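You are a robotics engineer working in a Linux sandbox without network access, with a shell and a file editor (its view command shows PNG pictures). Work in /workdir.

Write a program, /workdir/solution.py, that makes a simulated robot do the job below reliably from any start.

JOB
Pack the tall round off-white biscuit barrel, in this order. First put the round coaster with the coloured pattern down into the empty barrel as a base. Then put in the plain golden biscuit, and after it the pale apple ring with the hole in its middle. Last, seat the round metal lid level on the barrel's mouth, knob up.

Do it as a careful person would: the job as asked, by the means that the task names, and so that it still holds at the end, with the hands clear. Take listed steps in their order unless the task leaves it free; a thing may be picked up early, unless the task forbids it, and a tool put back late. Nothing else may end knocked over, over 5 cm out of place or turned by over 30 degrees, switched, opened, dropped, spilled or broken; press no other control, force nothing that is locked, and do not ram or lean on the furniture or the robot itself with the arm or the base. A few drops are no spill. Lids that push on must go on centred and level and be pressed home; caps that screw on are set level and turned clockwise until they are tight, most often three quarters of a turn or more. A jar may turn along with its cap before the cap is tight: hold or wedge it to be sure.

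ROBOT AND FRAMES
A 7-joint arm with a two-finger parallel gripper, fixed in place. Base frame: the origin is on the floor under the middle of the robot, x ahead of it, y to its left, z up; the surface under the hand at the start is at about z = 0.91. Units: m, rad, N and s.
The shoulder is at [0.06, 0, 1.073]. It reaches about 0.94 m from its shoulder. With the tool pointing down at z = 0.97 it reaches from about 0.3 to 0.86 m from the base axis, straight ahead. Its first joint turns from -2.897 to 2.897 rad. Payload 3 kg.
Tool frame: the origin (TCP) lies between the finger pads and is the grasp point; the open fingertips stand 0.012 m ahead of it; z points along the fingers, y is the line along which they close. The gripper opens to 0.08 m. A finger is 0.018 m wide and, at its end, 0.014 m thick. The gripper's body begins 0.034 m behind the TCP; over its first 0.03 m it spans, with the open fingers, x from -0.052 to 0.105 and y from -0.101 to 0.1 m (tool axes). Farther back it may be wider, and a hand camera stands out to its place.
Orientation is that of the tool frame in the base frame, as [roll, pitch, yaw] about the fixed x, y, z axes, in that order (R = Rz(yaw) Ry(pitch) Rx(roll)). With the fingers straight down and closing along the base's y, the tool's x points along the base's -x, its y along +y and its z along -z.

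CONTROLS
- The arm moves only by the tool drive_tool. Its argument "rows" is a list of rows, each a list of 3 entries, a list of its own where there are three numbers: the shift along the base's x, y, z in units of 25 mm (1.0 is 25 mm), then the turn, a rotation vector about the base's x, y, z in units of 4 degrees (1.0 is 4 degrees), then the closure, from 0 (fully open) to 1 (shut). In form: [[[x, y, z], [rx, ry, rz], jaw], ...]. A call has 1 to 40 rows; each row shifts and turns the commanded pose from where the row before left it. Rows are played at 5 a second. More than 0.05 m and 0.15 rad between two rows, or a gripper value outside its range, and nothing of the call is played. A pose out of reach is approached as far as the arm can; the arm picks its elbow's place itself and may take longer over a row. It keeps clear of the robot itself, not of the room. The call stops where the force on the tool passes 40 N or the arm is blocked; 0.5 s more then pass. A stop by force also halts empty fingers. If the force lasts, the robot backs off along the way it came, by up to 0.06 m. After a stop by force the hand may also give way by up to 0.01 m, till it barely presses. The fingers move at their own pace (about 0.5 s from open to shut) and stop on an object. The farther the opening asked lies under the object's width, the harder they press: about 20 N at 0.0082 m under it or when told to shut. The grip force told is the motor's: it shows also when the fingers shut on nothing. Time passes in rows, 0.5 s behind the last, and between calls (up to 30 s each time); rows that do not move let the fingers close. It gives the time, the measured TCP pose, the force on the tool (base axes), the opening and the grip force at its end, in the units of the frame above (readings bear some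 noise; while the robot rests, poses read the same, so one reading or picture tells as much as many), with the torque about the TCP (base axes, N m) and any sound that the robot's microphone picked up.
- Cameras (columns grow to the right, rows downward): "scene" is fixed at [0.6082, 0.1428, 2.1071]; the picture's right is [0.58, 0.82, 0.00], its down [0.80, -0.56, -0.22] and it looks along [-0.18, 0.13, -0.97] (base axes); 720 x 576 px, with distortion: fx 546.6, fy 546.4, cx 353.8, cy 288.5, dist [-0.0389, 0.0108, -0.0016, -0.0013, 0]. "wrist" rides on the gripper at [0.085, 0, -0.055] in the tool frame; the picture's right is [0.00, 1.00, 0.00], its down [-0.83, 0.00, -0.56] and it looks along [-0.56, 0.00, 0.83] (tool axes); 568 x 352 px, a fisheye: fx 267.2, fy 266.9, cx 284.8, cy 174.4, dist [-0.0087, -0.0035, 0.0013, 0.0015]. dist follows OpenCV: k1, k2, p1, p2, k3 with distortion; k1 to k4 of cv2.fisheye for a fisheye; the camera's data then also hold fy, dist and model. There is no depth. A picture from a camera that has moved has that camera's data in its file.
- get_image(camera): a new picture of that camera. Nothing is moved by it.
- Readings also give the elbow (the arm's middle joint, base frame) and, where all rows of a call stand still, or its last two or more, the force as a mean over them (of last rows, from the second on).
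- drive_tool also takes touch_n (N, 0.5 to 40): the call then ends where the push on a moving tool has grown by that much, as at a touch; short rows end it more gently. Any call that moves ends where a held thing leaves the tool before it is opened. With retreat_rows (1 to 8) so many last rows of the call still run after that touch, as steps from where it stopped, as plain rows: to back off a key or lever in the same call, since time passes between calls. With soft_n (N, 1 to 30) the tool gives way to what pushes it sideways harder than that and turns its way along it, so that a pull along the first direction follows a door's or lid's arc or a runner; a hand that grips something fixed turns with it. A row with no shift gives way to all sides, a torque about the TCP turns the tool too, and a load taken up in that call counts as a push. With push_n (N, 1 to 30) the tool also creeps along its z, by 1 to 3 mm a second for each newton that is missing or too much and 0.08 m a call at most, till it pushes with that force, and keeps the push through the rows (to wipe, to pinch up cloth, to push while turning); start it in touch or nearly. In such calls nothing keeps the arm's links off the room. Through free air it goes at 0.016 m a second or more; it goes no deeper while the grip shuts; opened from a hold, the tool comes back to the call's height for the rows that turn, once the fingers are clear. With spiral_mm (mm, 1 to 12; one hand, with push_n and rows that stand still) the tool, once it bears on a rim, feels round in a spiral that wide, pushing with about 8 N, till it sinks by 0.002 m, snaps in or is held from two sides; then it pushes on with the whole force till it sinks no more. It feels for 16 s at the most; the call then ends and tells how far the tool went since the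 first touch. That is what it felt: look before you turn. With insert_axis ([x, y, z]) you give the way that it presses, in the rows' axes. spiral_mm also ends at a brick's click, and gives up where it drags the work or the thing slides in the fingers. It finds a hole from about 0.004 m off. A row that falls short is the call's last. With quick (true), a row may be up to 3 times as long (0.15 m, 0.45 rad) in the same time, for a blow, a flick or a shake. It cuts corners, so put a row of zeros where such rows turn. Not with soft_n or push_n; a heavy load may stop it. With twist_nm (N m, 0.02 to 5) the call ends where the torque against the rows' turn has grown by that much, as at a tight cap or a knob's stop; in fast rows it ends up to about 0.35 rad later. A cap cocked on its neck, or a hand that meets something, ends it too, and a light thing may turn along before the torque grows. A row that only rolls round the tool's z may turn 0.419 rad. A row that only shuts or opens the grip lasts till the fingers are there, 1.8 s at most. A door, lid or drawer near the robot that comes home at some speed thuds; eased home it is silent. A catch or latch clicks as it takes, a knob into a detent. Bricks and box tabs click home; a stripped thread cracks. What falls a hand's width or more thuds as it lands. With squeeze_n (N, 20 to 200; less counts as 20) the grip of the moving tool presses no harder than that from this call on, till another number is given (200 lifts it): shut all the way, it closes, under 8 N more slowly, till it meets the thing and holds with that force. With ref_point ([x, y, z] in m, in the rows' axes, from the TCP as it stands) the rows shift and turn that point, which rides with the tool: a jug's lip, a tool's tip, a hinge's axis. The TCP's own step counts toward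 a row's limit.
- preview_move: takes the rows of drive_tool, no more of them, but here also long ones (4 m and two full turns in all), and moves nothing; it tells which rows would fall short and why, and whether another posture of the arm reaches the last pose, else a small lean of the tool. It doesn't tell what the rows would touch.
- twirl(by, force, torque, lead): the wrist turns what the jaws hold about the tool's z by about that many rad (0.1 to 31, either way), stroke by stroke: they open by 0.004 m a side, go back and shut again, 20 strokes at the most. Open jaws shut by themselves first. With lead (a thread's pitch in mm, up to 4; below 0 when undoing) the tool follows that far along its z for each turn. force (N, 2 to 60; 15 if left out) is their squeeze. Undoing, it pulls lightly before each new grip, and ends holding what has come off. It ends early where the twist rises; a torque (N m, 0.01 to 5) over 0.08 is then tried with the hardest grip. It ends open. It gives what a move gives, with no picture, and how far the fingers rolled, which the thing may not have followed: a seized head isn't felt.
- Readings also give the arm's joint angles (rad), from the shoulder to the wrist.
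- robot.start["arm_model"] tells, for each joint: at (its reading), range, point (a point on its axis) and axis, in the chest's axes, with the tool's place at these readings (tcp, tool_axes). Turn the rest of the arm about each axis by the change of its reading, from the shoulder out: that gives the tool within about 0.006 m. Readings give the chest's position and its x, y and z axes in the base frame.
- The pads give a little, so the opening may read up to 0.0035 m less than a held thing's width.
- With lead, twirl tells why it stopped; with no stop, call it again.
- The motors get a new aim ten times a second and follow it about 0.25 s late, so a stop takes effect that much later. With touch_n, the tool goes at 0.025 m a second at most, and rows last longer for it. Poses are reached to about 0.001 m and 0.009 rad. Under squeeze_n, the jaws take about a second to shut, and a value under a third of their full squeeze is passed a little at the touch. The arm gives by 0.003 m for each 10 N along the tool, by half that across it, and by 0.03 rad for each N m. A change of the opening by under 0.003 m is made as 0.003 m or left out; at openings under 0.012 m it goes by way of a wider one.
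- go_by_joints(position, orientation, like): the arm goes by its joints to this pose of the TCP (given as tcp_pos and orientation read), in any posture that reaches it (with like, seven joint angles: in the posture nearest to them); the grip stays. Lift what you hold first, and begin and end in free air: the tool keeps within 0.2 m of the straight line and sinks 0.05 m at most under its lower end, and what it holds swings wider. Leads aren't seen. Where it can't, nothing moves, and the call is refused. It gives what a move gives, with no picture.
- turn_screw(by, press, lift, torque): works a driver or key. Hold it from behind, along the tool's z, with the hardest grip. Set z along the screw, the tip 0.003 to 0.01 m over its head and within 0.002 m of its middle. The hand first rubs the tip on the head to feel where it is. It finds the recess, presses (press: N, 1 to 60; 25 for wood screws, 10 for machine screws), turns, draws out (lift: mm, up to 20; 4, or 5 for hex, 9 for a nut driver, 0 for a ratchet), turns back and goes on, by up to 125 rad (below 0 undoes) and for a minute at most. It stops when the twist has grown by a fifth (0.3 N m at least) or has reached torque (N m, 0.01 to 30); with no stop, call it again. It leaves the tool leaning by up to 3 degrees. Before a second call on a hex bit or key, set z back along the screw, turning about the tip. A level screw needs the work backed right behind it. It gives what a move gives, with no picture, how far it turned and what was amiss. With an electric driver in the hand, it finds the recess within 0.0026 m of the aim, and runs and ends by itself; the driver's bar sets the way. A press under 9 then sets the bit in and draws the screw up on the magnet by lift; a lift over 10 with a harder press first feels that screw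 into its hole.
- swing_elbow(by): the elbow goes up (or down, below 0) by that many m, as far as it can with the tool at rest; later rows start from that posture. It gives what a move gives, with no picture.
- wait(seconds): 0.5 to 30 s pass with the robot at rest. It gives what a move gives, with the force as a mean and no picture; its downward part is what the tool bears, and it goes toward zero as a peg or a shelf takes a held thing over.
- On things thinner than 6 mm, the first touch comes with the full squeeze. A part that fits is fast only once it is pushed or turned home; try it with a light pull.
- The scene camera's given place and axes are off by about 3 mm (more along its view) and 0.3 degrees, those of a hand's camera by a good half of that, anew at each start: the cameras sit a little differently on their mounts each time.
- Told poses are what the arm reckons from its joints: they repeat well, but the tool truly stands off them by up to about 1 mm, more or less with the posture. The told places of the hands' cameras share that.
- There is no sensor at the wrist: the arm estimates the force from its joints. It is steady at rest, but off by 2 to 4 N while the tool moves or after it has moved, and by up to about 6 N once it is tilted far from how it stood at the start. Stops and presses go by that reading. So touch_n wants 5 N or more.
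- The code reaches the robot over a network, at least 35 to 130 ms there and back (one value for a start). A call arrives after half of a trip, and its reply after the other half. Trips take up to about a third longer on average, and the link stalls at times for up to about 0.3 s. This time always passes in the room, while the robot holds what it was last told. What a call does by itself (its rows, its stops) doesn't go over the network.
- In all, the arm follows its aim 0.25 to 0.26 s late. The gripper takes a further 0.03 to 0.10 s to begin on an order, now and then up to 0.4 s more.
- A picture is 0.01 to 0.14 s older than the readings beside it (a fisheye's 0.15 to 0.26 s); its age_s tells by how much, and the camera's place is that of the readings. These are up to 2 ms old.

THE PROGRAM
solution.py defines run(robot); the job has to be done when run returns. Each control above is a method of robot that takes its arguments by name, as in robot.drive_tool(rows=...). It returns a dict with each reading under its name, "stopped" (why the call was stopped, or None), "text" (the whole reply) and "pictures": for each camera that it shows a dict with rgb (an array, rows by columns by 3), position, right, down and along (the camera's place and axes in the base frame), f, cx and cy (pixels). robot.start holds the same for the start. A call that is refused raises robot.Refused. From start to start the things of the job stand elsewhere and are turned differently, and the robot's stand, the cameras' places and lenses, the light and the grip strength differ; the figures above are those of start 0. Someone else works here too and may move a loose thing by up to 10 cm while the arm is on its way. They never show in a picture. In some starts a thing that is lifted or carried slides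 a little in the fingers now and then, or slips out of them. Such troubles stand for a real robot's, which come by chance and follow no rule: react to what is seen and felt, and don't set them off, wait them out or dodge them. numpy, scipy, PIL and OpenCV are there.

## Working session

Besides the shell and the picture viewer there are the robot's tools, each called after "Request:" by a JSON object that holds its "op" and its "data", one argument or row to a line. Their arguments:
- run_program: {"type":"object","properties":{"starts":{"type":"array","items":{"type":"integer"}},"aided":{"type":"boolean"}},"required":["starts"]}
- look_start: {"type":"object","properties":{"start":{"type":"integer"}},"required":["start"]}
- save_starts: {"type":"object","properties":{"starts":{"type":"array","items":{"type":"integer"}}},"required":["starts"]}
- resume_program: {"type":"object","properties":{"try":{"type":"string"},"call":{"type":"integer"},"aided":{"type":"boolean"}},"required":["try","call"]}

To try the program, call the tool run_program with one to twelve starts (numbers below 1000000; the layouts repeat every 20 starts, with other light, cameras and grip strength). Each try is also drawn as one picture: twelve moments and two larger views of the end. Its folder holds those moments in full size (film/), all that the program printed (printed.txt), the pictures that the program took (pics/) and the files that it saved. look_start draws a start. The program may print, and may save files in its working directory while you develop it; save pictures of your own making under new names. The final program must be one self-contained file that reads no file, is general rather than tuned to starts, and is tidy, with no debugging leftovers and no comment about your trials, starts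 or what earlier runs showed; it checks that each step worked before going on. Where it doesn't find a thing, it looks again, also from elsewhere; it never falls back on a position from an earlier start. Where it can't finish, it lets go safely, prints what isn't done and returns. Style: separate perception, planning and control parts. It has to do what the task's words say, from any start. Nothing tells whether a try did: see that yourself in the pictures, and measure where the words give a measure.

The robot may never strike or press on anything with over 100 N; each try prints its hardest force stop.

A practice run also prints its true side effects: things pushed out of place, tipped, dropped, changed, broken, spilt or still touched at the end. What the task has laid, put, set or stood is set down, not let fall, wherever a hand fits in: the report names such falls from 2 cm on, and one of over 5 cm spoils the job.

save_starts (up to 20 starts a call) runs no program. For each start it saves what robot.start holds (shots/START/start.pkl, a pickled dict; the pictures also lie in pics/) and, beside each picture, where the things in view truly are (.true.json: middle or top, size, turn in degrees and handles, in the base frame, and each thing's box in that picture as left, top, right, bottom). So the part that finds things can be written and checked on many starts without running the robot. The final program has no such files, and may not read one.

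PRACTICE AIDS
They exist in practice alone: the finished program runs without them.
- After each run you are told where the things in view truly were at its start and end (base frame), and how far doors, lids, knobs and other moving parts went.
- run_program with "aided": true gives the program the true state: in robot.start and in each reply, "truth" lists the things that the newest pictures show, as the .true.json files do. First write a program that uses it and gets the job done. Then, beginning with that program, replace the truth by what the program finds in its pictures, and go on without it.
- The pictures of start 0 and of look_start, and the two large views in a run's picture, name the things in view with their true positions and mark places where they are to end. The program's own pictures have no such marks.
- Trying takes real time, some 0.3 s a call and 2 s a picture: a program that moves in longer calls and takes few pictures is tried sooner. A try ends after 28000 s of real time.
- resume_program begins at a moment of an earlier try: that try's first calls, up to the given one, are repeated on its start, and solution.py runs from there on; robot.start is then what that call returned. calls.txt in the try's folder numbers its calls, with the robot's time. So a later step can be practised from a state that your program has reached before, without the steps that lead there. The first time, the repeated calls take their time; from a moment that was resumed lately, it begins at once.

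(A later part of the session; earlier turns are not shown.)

View /workdir/pics/m0.png

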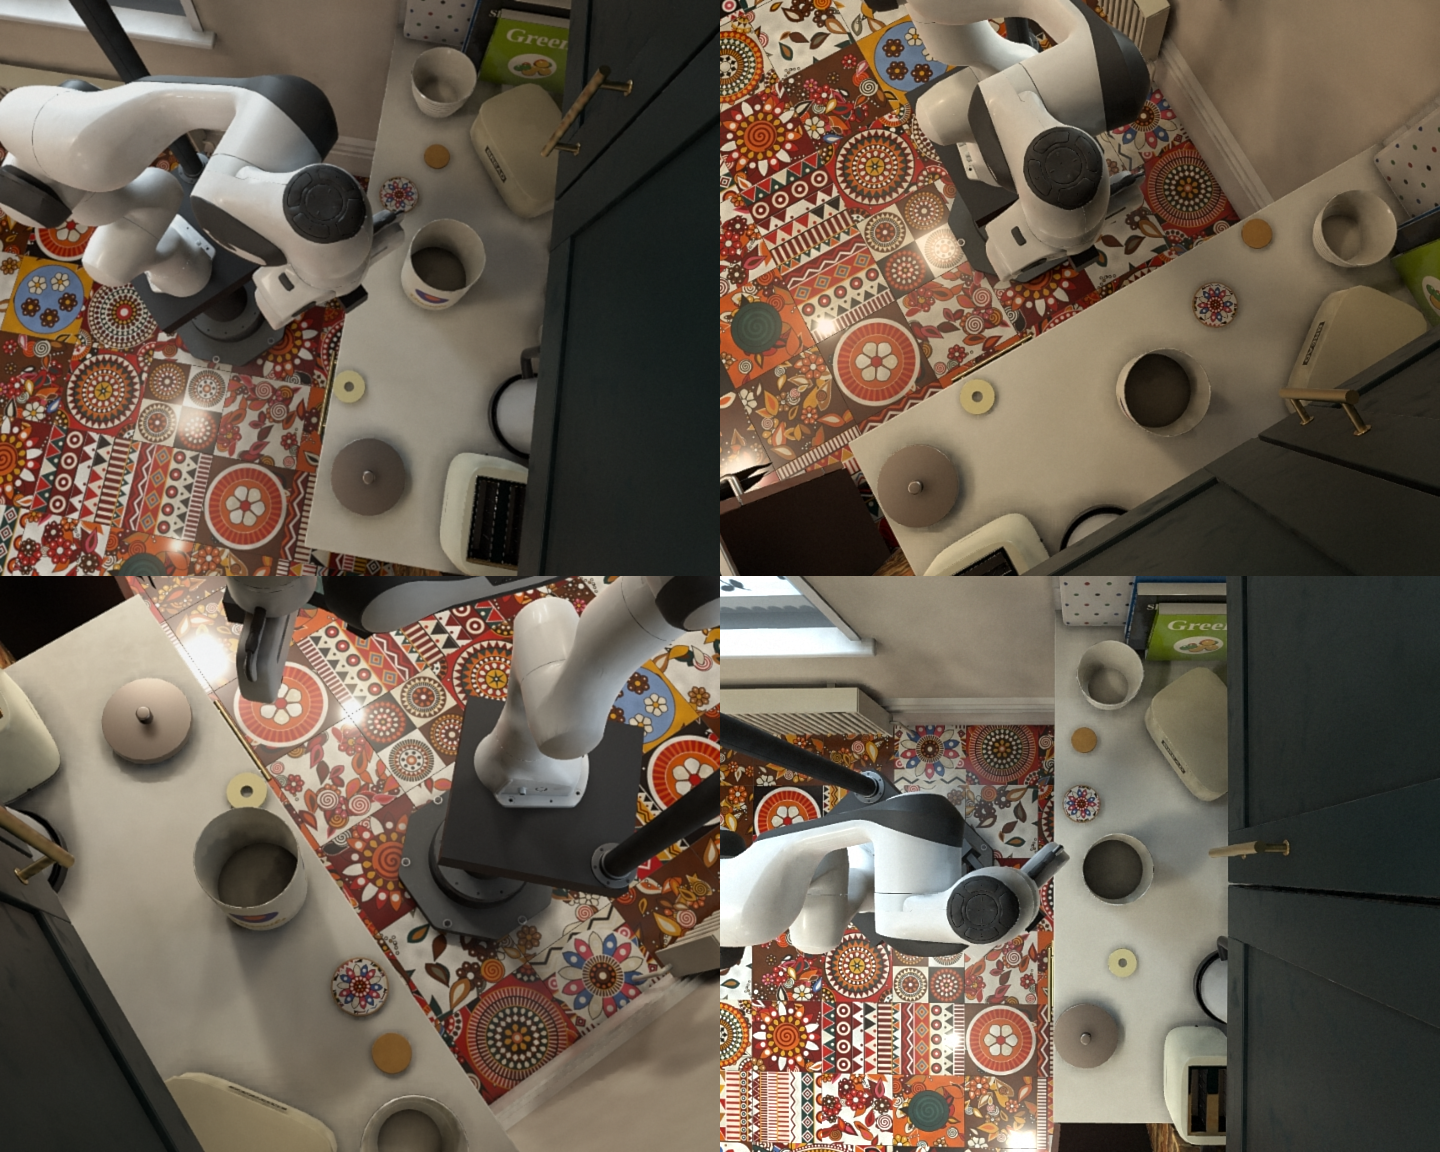

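View /workdir/pics/m1.png

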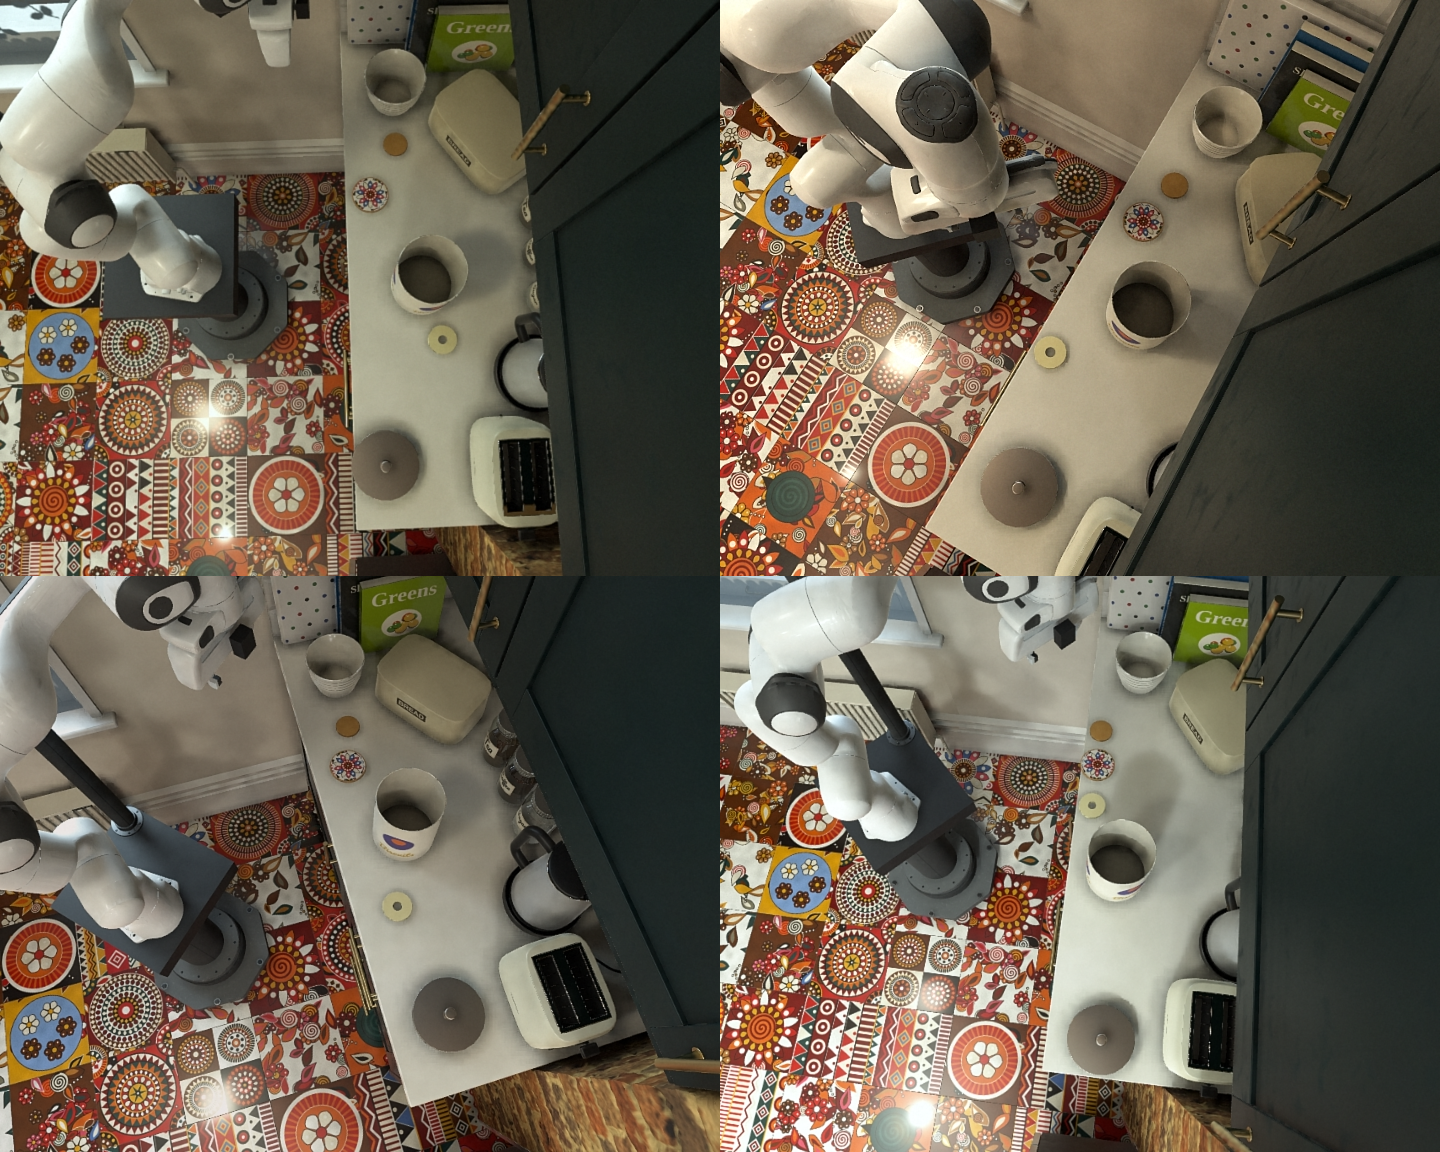

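View /workdir/pics/m2.png

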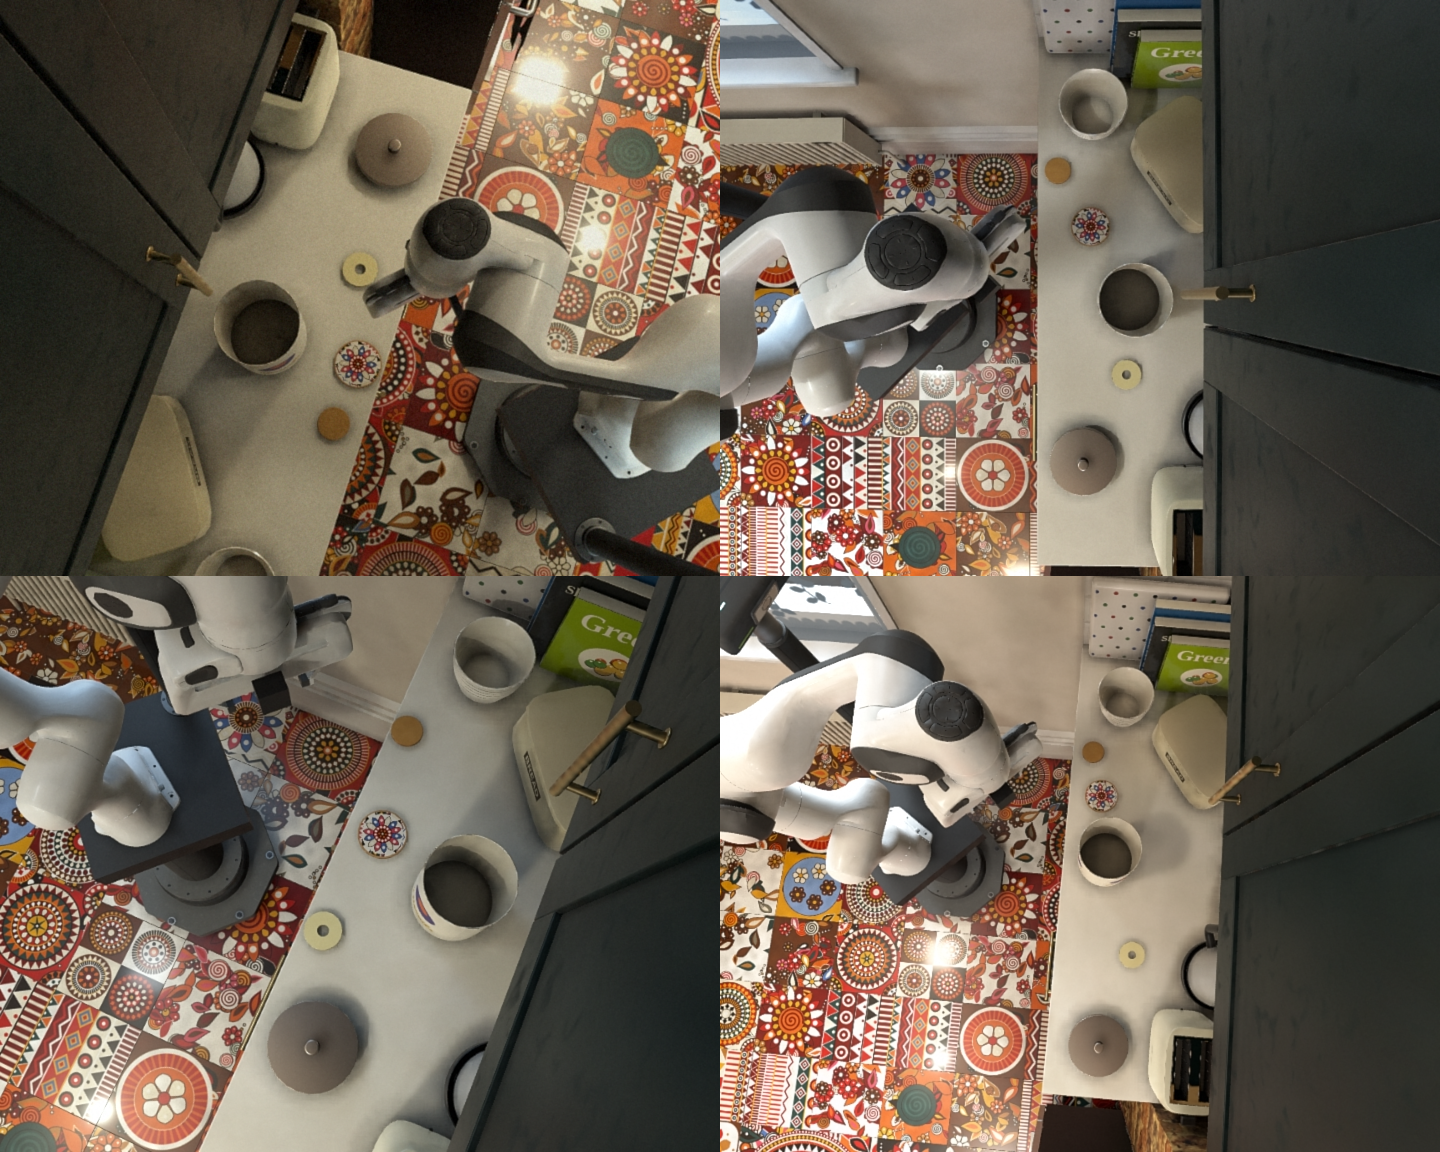

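View /workdir/pics/m3.png

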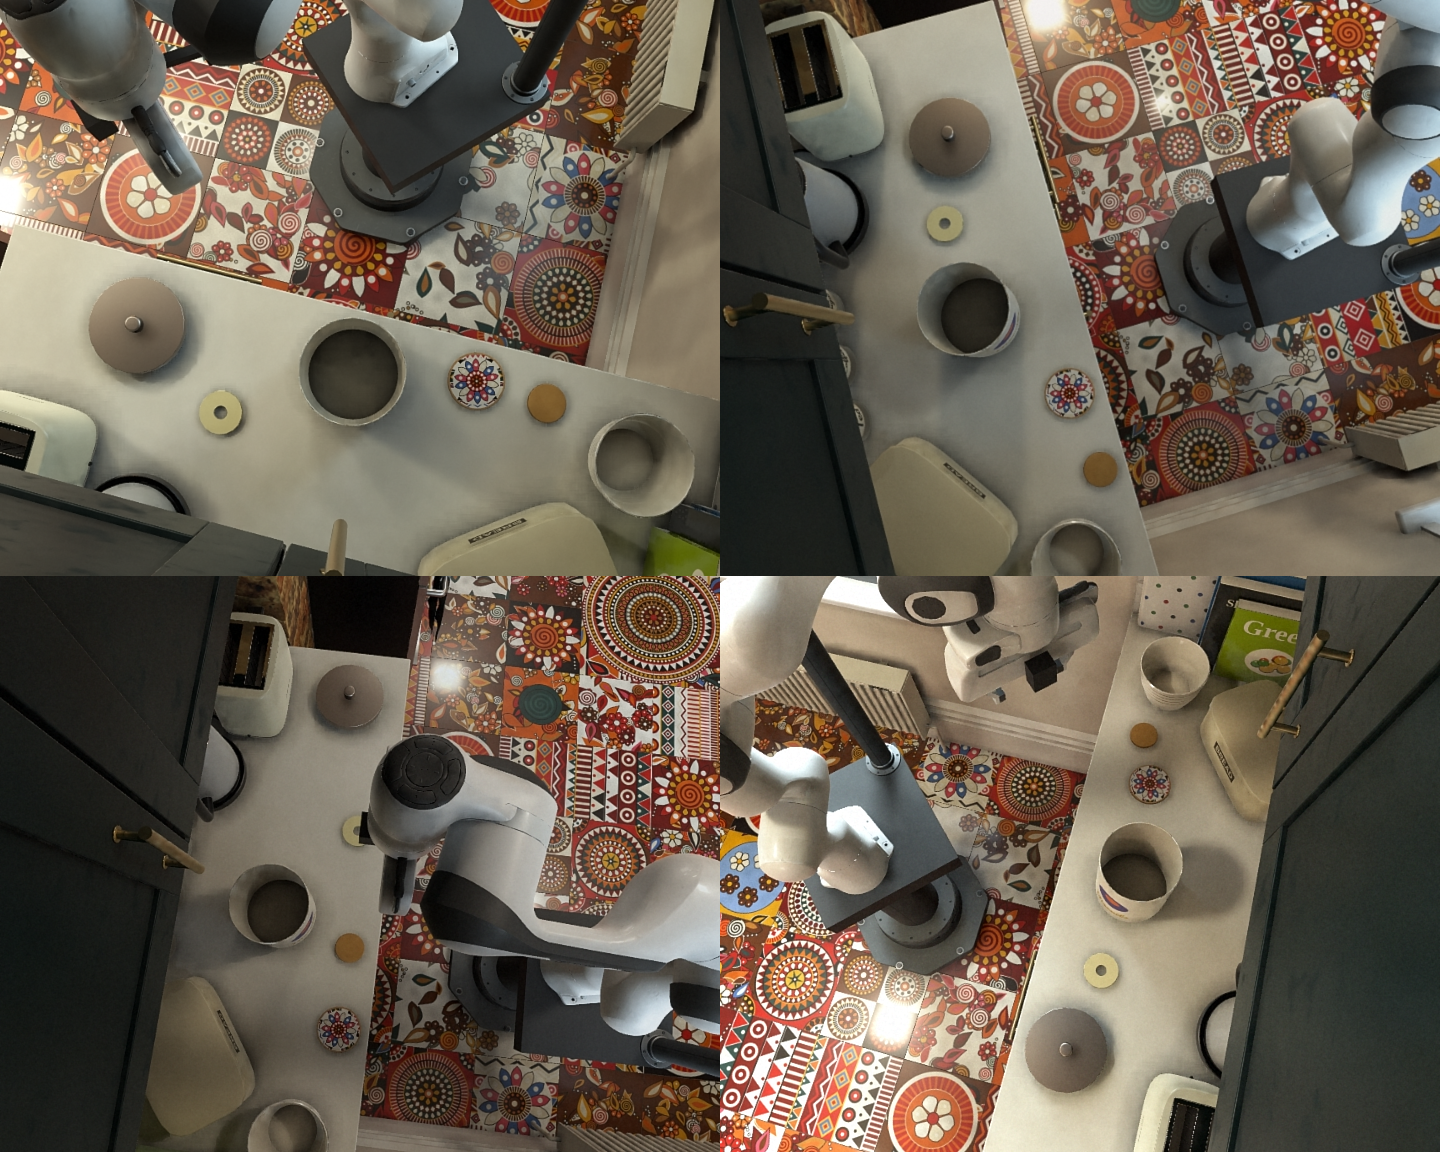

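View /workdir/pics/m4.png

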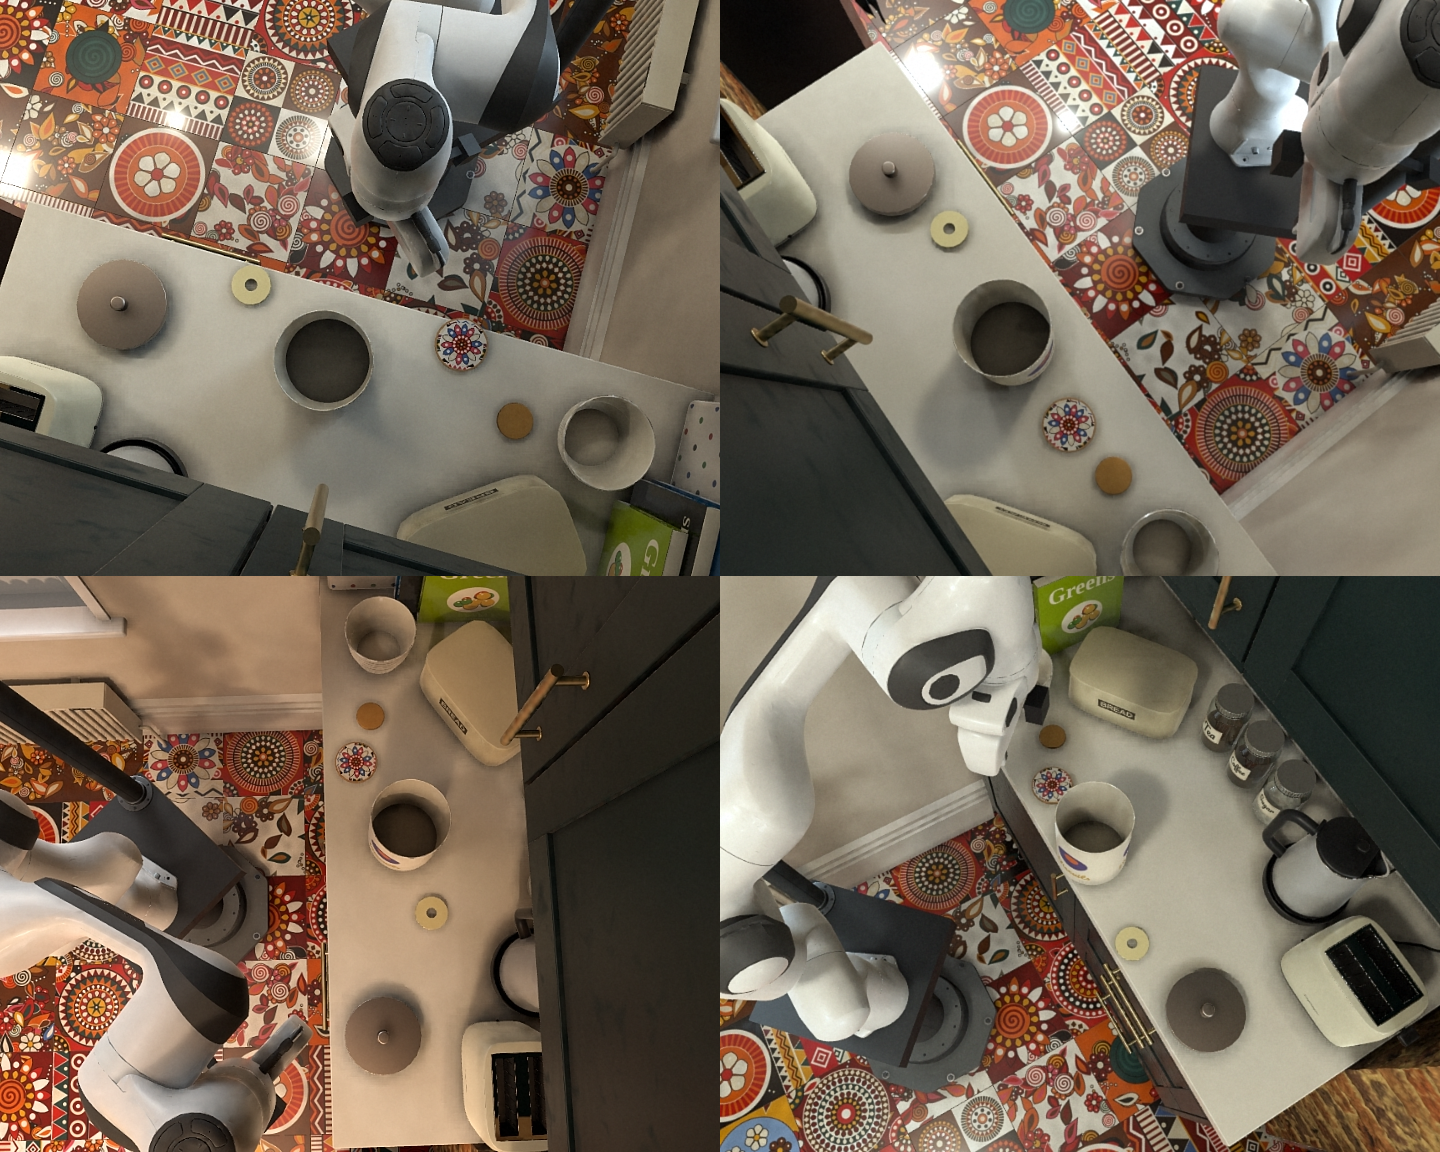

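```bash
cd /workdir; python3 -c "
from PIL import Image
im=Image.new('RGB',(568*2,352*3))
for k,i in enumerate([1,4,7,10,14,19]):
    im.paste(Image.open(f'shots/{i}/pics/000_wrist.png'),((k%2)*568,(k//2)*352))
im.save(f'pics/w.png')
"
```

```text
(no output)
```

View /workdir/pics/w.png

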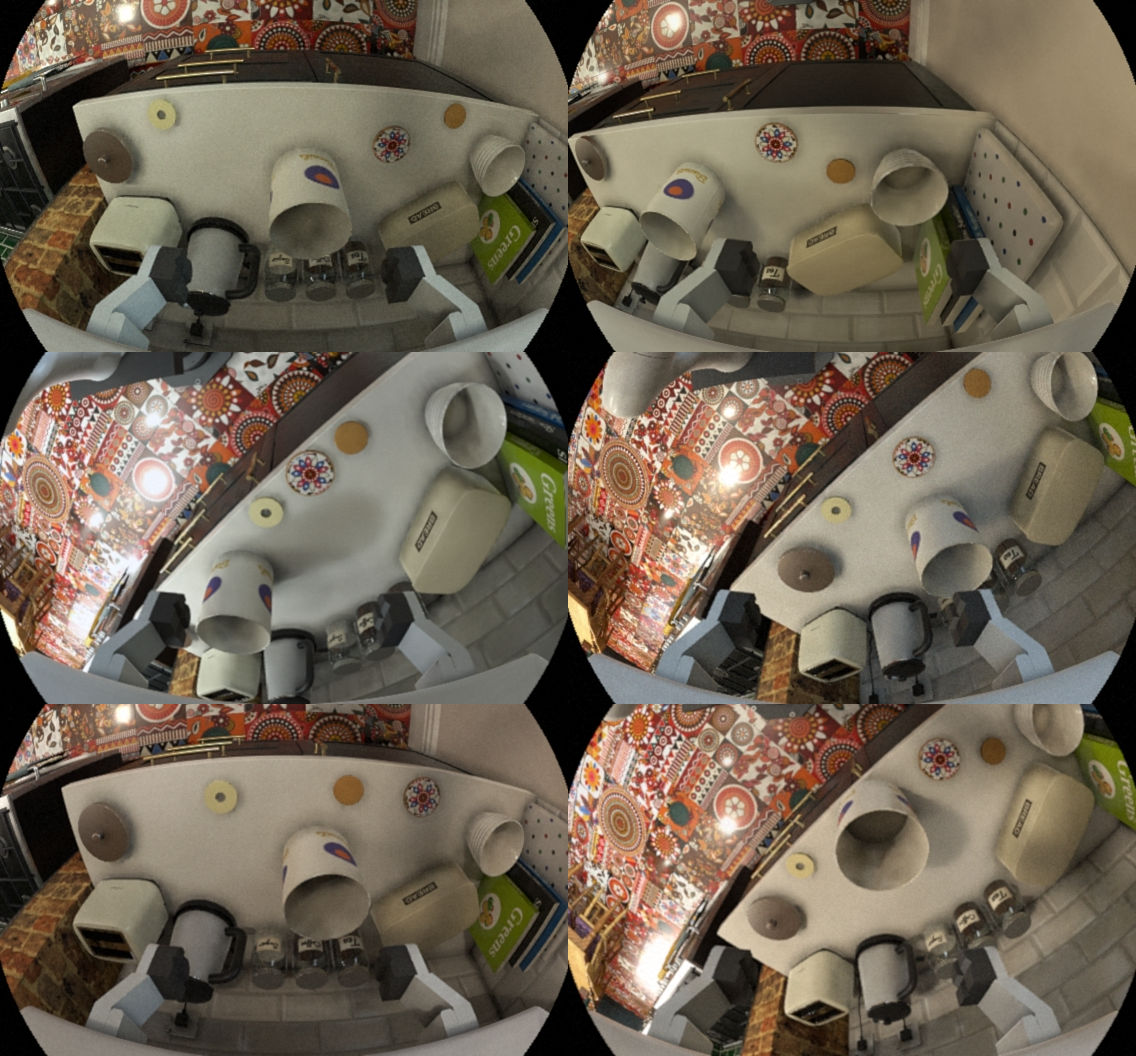

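Request:
{"op": "look_start", "data": {
  "start": 19
}}

```text
time_s: 0.0
tcp_pos: [0.329, 0.3556, 1.3993]
orientation: [-3.14, 0.0, 3.14]
force: [0.0, 0.0, 0.0]
torque: [0.0, 0.0, 0.0]
width: 0.0799
gripper_force: 0.1
joint angles: [0.864, -0.178, 0.049, 1.403, 0.009, 1.92, 0.918]
elbow: [0.0731, 0.022, 1.399]
chest position: [0.0, 0.0001, 1.073]
chest axes: [[1.0, -0.0002, 0.0], [0.0002, 1.0, 0.0], [0.0, 0.0, 1.0]]
pictures: runs/002_start19/pics/000_scene.png, runs/002_start19/pics/000_wrist.png
```

View /workdir/runs/002_start19/pics/000_scene.png

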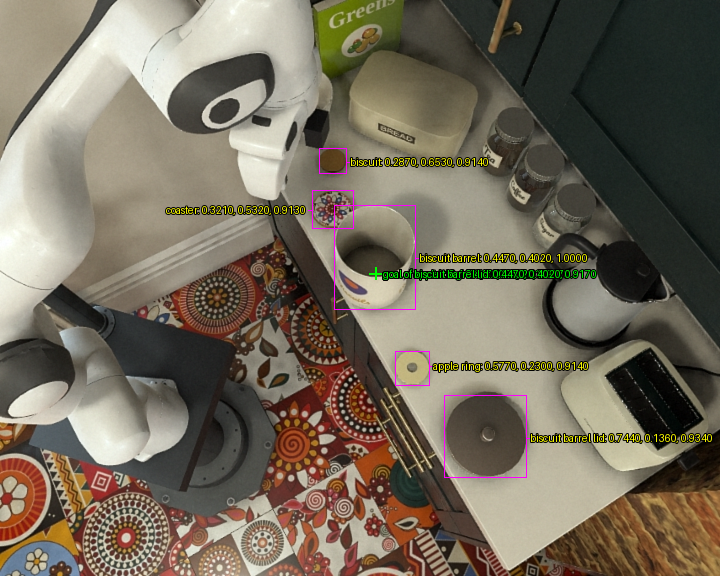

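```bash
mkdir -p /workdir/dev; cd /workdir/dev; cat > lib0.py <<'EOF'
import numpy as np, cv2
from scipy.spatial.transform import Rotation as Rot
DOWN=np.diag([-1.,1,-1])
def Rz(a): return Rot.from_euler('z',a).as_matrix()
def Ry(a): return Rot.from_euler('y',a).as_matrix()
def Rx(a): return Rot.from_euler('x',a).as_matrix()
def hand(heading,lean=0.,roll=0.):
    "lean>0: fingers point outward along the heading"
    return Rz(heading)@Ry(-lean)@Rx(roll)@DOWN
class Arm:
    def __init__(s,robot):
        s.r=robot; s.jaw=0.; s.take(robot.start)
    def take(s,rep):
        s.rep=rep
        if 'tcp_pos' in rep:
            s.p=np.array(rep['tcp_pos']); s.R=Rot.from_euler('xyz',rep['orientation']).as_matrix()
        return rep
    def rows(s,p0,R0,p,R,step,turn,jaw):
        d=np.array(p)-p0; w=Rot.from_matrix(R@R0.T).as_rotvec()
        n=max(1,int(np.ceil(max(np.linalg.norm(d)/step,np.linalg.norm(w)/turn))))
        return [[list(d/n/0.025),list(np.degrees(w)/n/4),jaw] for _ in range(n)]
    def move(s,p,R=None,step=0.04,turn=0.13,jaw=None,tag='',**kw):
        R=s.R if R is None else R
        if jaw is not None: s.jaw=jaw
        rows=s.rows(s.p,s.R,p,R,step,turn,s.jaw)
        while rows:
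            rep=s.take(s.r.drive_tool(rows=rows[:40],**kw)); rows=rows[40:]
            if rep['stopped']: break
        s.log(tag,np.array(p)); return rep
    def grip(s,jaw,n=4,tag='grip',**kw):
        s.jaw=jaw
        rep=s.take(s.r.drive_tool(rows=[[[0,0,0],[0,0,0],jaw]]*n,**kw)); s.log(tag); return rep
    def log(s,tag,p=None):
        r=s.rep
        print(f"[{r['time_s']:.1f}] {tag} p={s.p} err={None if p is None else np.round(s.p-p,4)} o={r['orientation']} F={r['force']} w={r['width']} g={r['gripper_force']} stop={r['stopped']} q={r['joint angles']}")
        if 'sound' in r['text']: print(r['text'])
    def pic(s,cam='wrist'):
        rep=s.r.get_image(camera=cam)
        return rep
def truth(rep):
    t=rep['truth']
    if isinstance(t,dict): t=t.get('things',t)
    return {x['name']:x for x in t}
EOF
cat > e1.py <<'EOF'
def run(robot):
    a=Arm(robot)
    print(robot.start['truth'])
    T=truth(robot.start)
    c=np.array(T['coaster']['centre']); b=np.array(T['biscuit barrel']['centre']); l=np.array(T['biscuit barrel lid']['centre'])
    # lid from the side
    a.move([l[0]-0.2,l[1]+0.03,1.15],hand(0),tag='over')
    print(a.rep['text']); print(a.rep.keys())
    a.move([l[0]-0.15,l[1]+0.03,0.99],hand(0,0.6),tag='side')
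    r=a.pic(); print(r['text']); print(r.keys())
    a.move([l[0]-0.1,l[1],1.15],hand(0,0.),tag='up')
    a.move([l[0]+0.02,l[1],1.05],hand(0,-0.3),tag='top')
    a.pic()
    a.move([l[0]-0.05,l[1],1.22],hand(0,0.),tag='up')
    a.move([b[0]-0.05,b[1],1.22],hand(0,0.),tag='barrel')
    a.pic()
    a.move([b[0]+0.03,b[1],1.16],hand(0,-0.3),tag='barrel')
    a.pic()
    a.move([c[0]-0.03,c[1],1.2],hand(0,0.),tag='coaster')
    a.move([c[0]-0.035,c[1],1.0],hand(0,0.),tag='coaster')
    a.pic()
    a.move([c[0]-0.035,c[1],0.94],hand(0,0.),tag='coaster')
    a.move([c[0]-0.035,c[1],0.91],hand(0,0.),tag='touch',step=0.003,touch_n=5)
    print(a.rep['text'])
    z=a.p[2]
    a.move([c[0]-0.035,c[1],z+0.001],hand(0,0.),tag='up1')
    a.pic()
    a.grip(1.0,6)
    print(a.rep['text'])
    r=a.pic(); print(truth(r)['coaster'])
    a.move(a.p+[0,0,0.03],step=0.01,tag='lift')
    r=a.pic(); print(truth(r)['coaster'])
    a.pic('scene')
EOF
cat lib0.py e1.py > ../solution.py
```

```text
(no output)
```

Request:
{"op": "run_program", "data": {
  "starts": [1],
  "aided": true
}}

```text
start 1: the program ran to its end; ended at 29 s after 23 calls; force stops 0; side effects: none; picture: runs/003_start1/film.png
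truly, at the start (base frame, m): coaster middle [0.601, 0.208, 0.913], turned 140.0 degrees; biscuit barrel middle [0.686, 0.016, 1.0], turned 7.0 degrees; biscuit middle [0.519, 0.358, 0.914], turned 14.0 degrees; apple ring middle [0.526, -0.29, 0.914], turned -136.0 degrees; biscuit barrel lid middle [0.618, -0.466, 0.934], turned -41.0 degrees
truly, at the end (base frame, m): coaster middle [0.62, 0.208, 0.913], turned 133.0 degrees; biscuit barrel middle [0.686, 0.016, 1.0], turned 7.0 degrees; biscuit middle [0.519, 0.358, 0.914], turned 14.0 degrees; apple ring middle [0.526, -0.29, 0.914], turned -136.0 degrees; biscuit barrel lid middle [0.652, -0.426, 0.934], turned -41.0 degrees; bowl middle [0.61, 0.5, 0.958], turned 0.0 degrees; bread tin middle [0.83, 0.37, 0.957], turned -55.0 degrees; bread tin lid middle [0.83, 0.37, 1.007], turned -55.0 degrees; cookery book middle [0.81, 0.58, 1.02], turned 0.0 degrees
truly, parts that move: toaster lever slides from 0 (shut) to 70 (open) mm: -0 at the start, -0 to -0 on the way, -0 at the end; top alcove drawer slides from 0 (shut) to 400 (open) mm: 0 at the start, 0 to 0 on the way, 0 at the end; kettle lid turns from 0 (shut) to 82 (open) degrees: -0 at the start, -0 to -0 on the way, -0 at the end; toaster cancel button slides from 0 (shut) to 2 (open) mm: -0 at the start, -0 to -0 on the way, -0 at the end; kettle switch turns from 0 (shut) to 14 (open) degrees: 0 at the start, 0 to 0 on the way, 0 at the end; corner cupboard door turns from 0 (shut) to 82 (open) degrees: 0 at the start, 0 to 0 on the way, 0 at the end
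1.2] coaster p=[0.5661 0.2083 0.94  ] err=[0.0001 0.0003 0.    ] o=[3.141, 0.002, 3.135] F=[-0.5, -2.8, -0.2] w=0.0802 g=0.0 stop=None q=[0.37, 0.175, 0.021, 2.213, -0.005, 0.754, 0.401]
[23.5] touch p=[0.5659 0.2083 0.9225] err=[-0.0001  0.0003  0.0125] o=[-3.141, 0.0, -3.14] F=[-1.2, -1.2, 0.6] w=0.0802 g=0.2 stop=stopped in row 8: the force on the tool changed by as much as was asked; the commanded pose now lies on the row's line, as far along as the tool got q=[0.368, 0.206, 0.021, 2.222, -0.007, 0.714, 0.394]
time_s: 23.5
tcp_pos: [0.5659, 0.2083, 0.9225]
orientation: [-3.141, 0.0, -3.14]
force: [-1.2, -1.2, 0.6]
torque: [-0.08, -0.03, 0.09]
width: 0.0802
gripper_force: 0.2
joint angles: [0.368, 0.206, 0.021, 2.222, -0.007, 0.714, 0.394]
elbow: [0.1951, 0.0539, 1.3651]
joints allow a turn about the tool's z of: [1.745, -4.189]
chest position: [-0.0, -0.0, 1.073]
chest axes: [[1.0, 0.0, 0.0], [0.0, 1.0, 0.0], [0.0, 0.0, 1.0]]
hardest press of base, trunk or arm so far: 53 N
stops so far: 1
stopped in row 8: the force on the tool changed by as much as was asked; the commanded pose now lies on the row's line, as far along as the tool got
[24.4] up1 p=[0.5662 0.2083 0.9234] err=[ 0.0002  0.0003 -0.0001] o=[-3.141, 0.002, -3.14] F=[-1.5, -1.4, -0.5] w=0.0802 g=0.1 stop=None q=[0.368, 0.204, 0.021, 2.222, -0.007, 0.716, 0.393]
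[27.0] grip p=[0.5662 0.2083 0.9233] err=None o=[-3.141, 0.002, -3.14] F=[-1.5, -1.4, -0.5] w=0.0 g=25.7 stop=None q=[0.368, 0.204, 0.021, 2.222, -0.007, 0.716, 0.393]
time_s: 27.0
tcp_pos: [0.5662, 0.2083, 0.9233]
orientation: [-3.141, 0.002, -3.14]
force: [-1.5, -1.4, -0.5]
mean force: [-1.43, -1.34, -0.5]
torque: [-0.01, -0.08, 0.06]
width: 0.0
gripper_force: 25.7
joint angles: [0.368, 0.204, 0.021, 2.222, -0.007, 0.716, 0.393]
elbow: [0.1939, 0.0539, 1.366]
joints allow a turn about the tool's z of: [1.745, -4.189]
chest position: [-0.0, -0.0, 1.073]
chest axes: [[1.0, 0.0, 0.0], [0.0, 1.0, 0.0], [0.0, 0.0, 1.0]]
hardest press of base, trunk or arm so far: 53 N
stops so far: 1
{'name': 'coaster', 'centre': [0.62, 0.208, 0.913], 'size': [0.092, 0.092, 0.006], 'yaw': 133.0, 'tilt': 0, 'foot_top_z': [0.91, 0.916]}
[28.6] lift p=[0.5666 0.2077 0.9536] err=[ 0.0004 -0.0006  0.0003] o=[-3.141, 0.002, -3.14] F=[-0.5, -0.8, -2.2] w=0.0 g=25.8 stop=None q=[0.367, 0.15, 0.023, 2.204, -0.005, 0.785, 0.391]
{'name': 'coaster', 'centre': [0.62, 0.208, 0.913], 'size': [0.092, 0.092, 0.006], 'yaw': 133.0, 'tilt': 0, 'foot_top_z': [0.91, 0.916]}
```

```bash
cd /workdir/runs/003_start1; ls . pics film; cut -c1-420 printed.txt | head -70; cat calls.txt | cut -c1-200
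```

```text
.:
calls.txt
film
film.png
pics
printed.txt
solution.py

film:
00_0s.png
01_7s.png
02_7s.png
03_14s.png
04_14s.png
05_20s.png
06_20s.png
07_27s.png
08_27s.png
09_29s.png
10_29s.png
11_29s.png

pics:
000_scene.json
000_scene.png
000_wrist.json
000_wrist.png
003_wrist.json
003_wrist.png
007_wrist.json
007_wrist.png
011_wrist.json
011_wrist.png
013_wrist.json
013_wrist.png
017_wrist.json
017_wrist.png
021_wrist.json
021_wrist.png
024_wrist.json
024_wrist.png
026_wrist.json
026_wrist.png
027_scene.json
027_scene.png
[{'name': 'coaster', 'centre': [0.601, 0.208, 0.913], 'size': [0.092, 0.092, 0.006], 'yaw': 140.0, 'tilt': 0, 'foot_top_z': [0.91, 0.916]}, {'name': 'biscuit barrel', 'centre': [0.686, 0.016, 1.0], 'size': [0.148, 0.148, 0.18], 'yaw': 7.0, 'tilt': 0, 'foot_top_z': [0.91, 1.09]}, {'name': 'biscuit', 'centre': [0.519, 0.358, 0.914], 'size': [0.062, 0.062, 0.008], 'yaw': 14.0, 'tilt': 0, 'foot_top_z': [0.91, 0.918]}, {'
[3.2] over p=[ 0.4186 -0.4361  1.1502] err=[ 0.0006 -0.0001  0.0002] o=[3.142, 0.0, 3.141] F=[-0.1, -1.1, 0.0] w=0.0802 g=0.0 stop=None q=[-0.213, 0.01, -0.672, 1.854, 0.007, 1.281, -0.888]
time_s: 3.2
tcp_pos: [0.4186, -0.4361, 1.1502]
orientation: [3.142, 0.0, 3.141]
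force: [-0.1, -1.1, 0.0]
torque: [-0.11, 0.15, 0.05]
width: 0.0802
gripper_force: 0.0
joint angles: [-0.213, 0.01, -0.672, 1.854, 0.007, 1.281, -0.888]
elbow: [0.1159, -0.065, 1.388]
joints allow a turn about the tool's z of: [2.793, -2.618]
chest position: [0.0001, -0.0, 1.073]
chest axes: [[1.0, -0.0001, 0.0], [0.0001, 1.0, 0.0], [0.0, 0.0, 1.0]]
dict_keys(['stopped', 'text', 'time_s', 'tcp_pos', 'orientation', 'force', 'torque', 'width', 'gripper_force', 'joint angles', 'elbow', "joints allow a turn about the tool's z of", 'chest position', 'chest axes', 'truth', 'pictures'])
[4.8] side p=[ 0.4673 -0.4363  0.9911] err=[-0.0007 -0.0003  0.0011] o=[3.138, 0.6, -3.14] F=[-0.2, -1.2, -0.5] w=0.0802 g=0.0 stop=None q=[-0.293, 0.168, -0.599, 2.201, 1.023, 0.649, -1.667]
taken
dict_keys(['stopped', 'text', 'taken', 'truth', 'pictures'])
[6.8] up p=[ 0.5182 -0.4647  1.1494] err=[ 0.0002  0.0013 -0.0006] o=[-3.135, 0.0, 3.142] F=[0.2, -1.5, -0.1] w=0.0802 g=0.1 stop=None q=[-0.227, 0.365, -0.695, 1.47, 0.23, 1.386, -0.93]
[8.5] top p=[ 0.6249 -0.4668  1.0606] err=[-0.0131 -0.0008  0.0106] o=[3.141, -0.265, 3.142] F=[0.9, -1.7, 0.1] w=0.0802 g=0.1 stop=None q=[-0.497, 1.079, -0.562, 0.435, 0.309, 1.881, -0.764]
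[10.6] up p=[ 0.5678 -0.4653  1.2199] err=[-0.0002  0.0007 -0.0001] o=[3.141, 0.003, 3.14] F=[1.0, -1.6, -0.4] w=0.0802 g=0.0 stop=None q=[-0.433, 0.548, -0.515, 0.967, 0.264, 1.679, -0.852]
[13.8] barrel p=[0.6355 0.0163 1.2209] err=[-0.0005  0.0003  0.0009] o=[-3.138, -0.003, -3.138] F=[-0.4, -1.4, -1.1] w=0.0802 g=0.0 stop=None q=[0.197, 0.051, -0.173, 1.623, 0.005, 1.473, 0.021]
[16.0] barrel p=[0.6631 0.0151 1.1931] err=[-0.0529 -0.0009  0.0331] o=[3.138, -0.143, 3.14] F=[0.8, -1.3, -0.1] w=0.0802 g=0.0 stop=stopped in row 3: the arm was blocked (hand on something outside); the commanded pose is now the measured one q=[0.173, 0.248, -0.18, 1.408, 0.047, 1.634, -0.002]
[18.1] coaster p=[0.5707 0.2077 1.2001] err=[-0.0003 -0.0003  0.0001] o=[-3.141, -0.002, -3.14] F=[0.4, -1.4, -0.7] w=0.0802 g=0.1 stop=None q=[0.38, -0.037, 0.005, 1.78, 0.0, 1.4, 0.384]
[19.9] coaster p=[0.5656 0.2072 1.0003] err=[-0.0004 -0.0008  0.0003] o=[-3.141, -0.002, -3.14] F=[1.1, -1.6, -0.7] w=0.0802 g=0.2 stop=None q=[0.372, 0.077, 0.017, 2.164, -0.002, 0.901, 0.387]
[21.2] coaster p=[0.5661 0.2083 0.94  ] err=[0.0001 0.0003 0.    ] o=[3.141, 0.002, 3.135] F=[-0.5, -2.8, -0.2] w=0.0802 g=0.0 stop=None q=[0.37, 0.175, 0.021, 2.213, -0.005, 0.754, 0.401]
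[23.5] touch p=[0.5659 0.2083 0.9225] err=[-0.0001  0.0003  0.0125] o=[-3.141, 0.0, -3.14] F=[-1.2, -1.2, 0.6] w=0.0802 g=0.2 stop=stopped in row 8: the force on the tool changed by as much as was asked; the commanded pose now lies on the row's line, as far along as the tool got q=[0.368, 0.206, 0.021, 2.222, -0.007, 0.714, 0.394]
time_s: 23.5
tcp_pos: [0.5659, 0.2083, 0.9225]
orientation: [-3.141, 0.0, -3.14]
force: [-1.2, -1.2, 0.6]
torque: [-0.08, -0.03, 0.09]
width: 0.0802
gripper_force: 0.2
joint angles: [0.368, 0.206, 0.021, 2.222, -0.007, 0.714, 0.394]
elbow: [0.1951, 0.0539, 1.3651]
joints allow a turn about the tool's z of: [1.745, -4.189]
chest position: [-0.0, -0.0, 1.073]
chest axes: [[1.0, 0.0, 0.0], [0.0, 1.0, 0.0], [0.0, 0.0, 1.0]]
hardest press of base, trunk or arm so far: 53 N
stops so far: 1
stopped in row 8: the force on the tool changed by as much as was asked; the commanded pose now lies on the row's line, as far along as the tool got
[24.4] up1 p=[0.5662 0.2083 0.9234] err=[ 0.0002  0.0003 -0.0001] o=[-3.141, 0.002, -3.14] F=[-1.5, -1.4, -0.5] w=0.0802 g=0.1 stop=None q=[0.368, 0.204, 0.021, 2.222, -0.007, 0.716, 0.393]
[27.0] grip p=[0.5662 0.2083 0.9233] err=None o=[-3.141, 0.002, -3.14] F=[-1.5, -1.4, -0.5] w=0.0 g=25.7 stop=None q=[0.368, 0.204, 0.021, 2.222, -0.007, 0.716, 0.393]
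time_s: 27.0
tcp_pos: [0.5662, 0.2083, 0.9233]
orientation: [-3.141, 0.002, -3.14]
force: [-1.5, -1.4, -0.5]
mean force: [-1.43, -1.34, -0.5]
torque: [-0.01, -0.08, 0.06]
width: 0.0
gripper_force: 25.7
joint angles: [0.368, 0.204, 0.021, 2.222, -0.007, 0.716, 0.393]
elbow: [0.1939, 0.0539, 1.366]
joints allow a turn about the tool's z of: [1.745, -4.189]
chest position: [-0.0, -0.0, 1.073]
chest axes: [[1.0, 0.0, 0.0], [0.0, 1.0, 0.0], [0.0, 0.0, 1.0]]
hardest press of base, trunk or arm so far: 53 N
stops so far: 1
{'name': 'coaster', 'centre': [0.62, 0.208, 0.913], 'size': [0.092, 0.092, 0.006], 'yaw': 133.0, 'tilt': 0, 'foot_top_z': [0.91, 0.916]}
[28.6] lift p=[0.5666 0.2077 0.9536] err=[ 0.0004 -0.0006  0.0003] o=[-3.141, 0.002, -3.14] F=[-0.5, -0.8, -2.2] w=0.0 g=25.8 stop=None q=[0.367, 0.15, 0.023, 2.204, -0.005, 0.785, 0.391]
{'name': 'coaster', 'centre': [0.62, 0.208, 0.913], 'size': [0.092, 0.092, 0.006], 'yaw': 133.0, 'tilt': 0, 'foot_top_z': [0.91, 0.916]}
1 3.2 s drive_tool
2 4.8 s drive_tool
3 5.0 s get_image
4 6.8 s drive_tool
5 8.5 s drive_tool
6 8.7 s get_image
7 10.6 s drive_tool
8 13.8 s drive_tool
9 14.0 s get_image
10 16.0 s drive_tool
11 16.2 s get_image
12 18.1 s drive_tool
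13 19.9 s drive_tool
14 20.1 s get_image
15 21.2 s drive_tool
16 23.5 s drive_tool
17 24.4 s drive_tool
18 24.5 s get_image
19 27.0 s drive_tool
20 27.2 s get_image
21 28.6 s drive_tool
22 28.8 s get_image
23 28.9 s get_image
```

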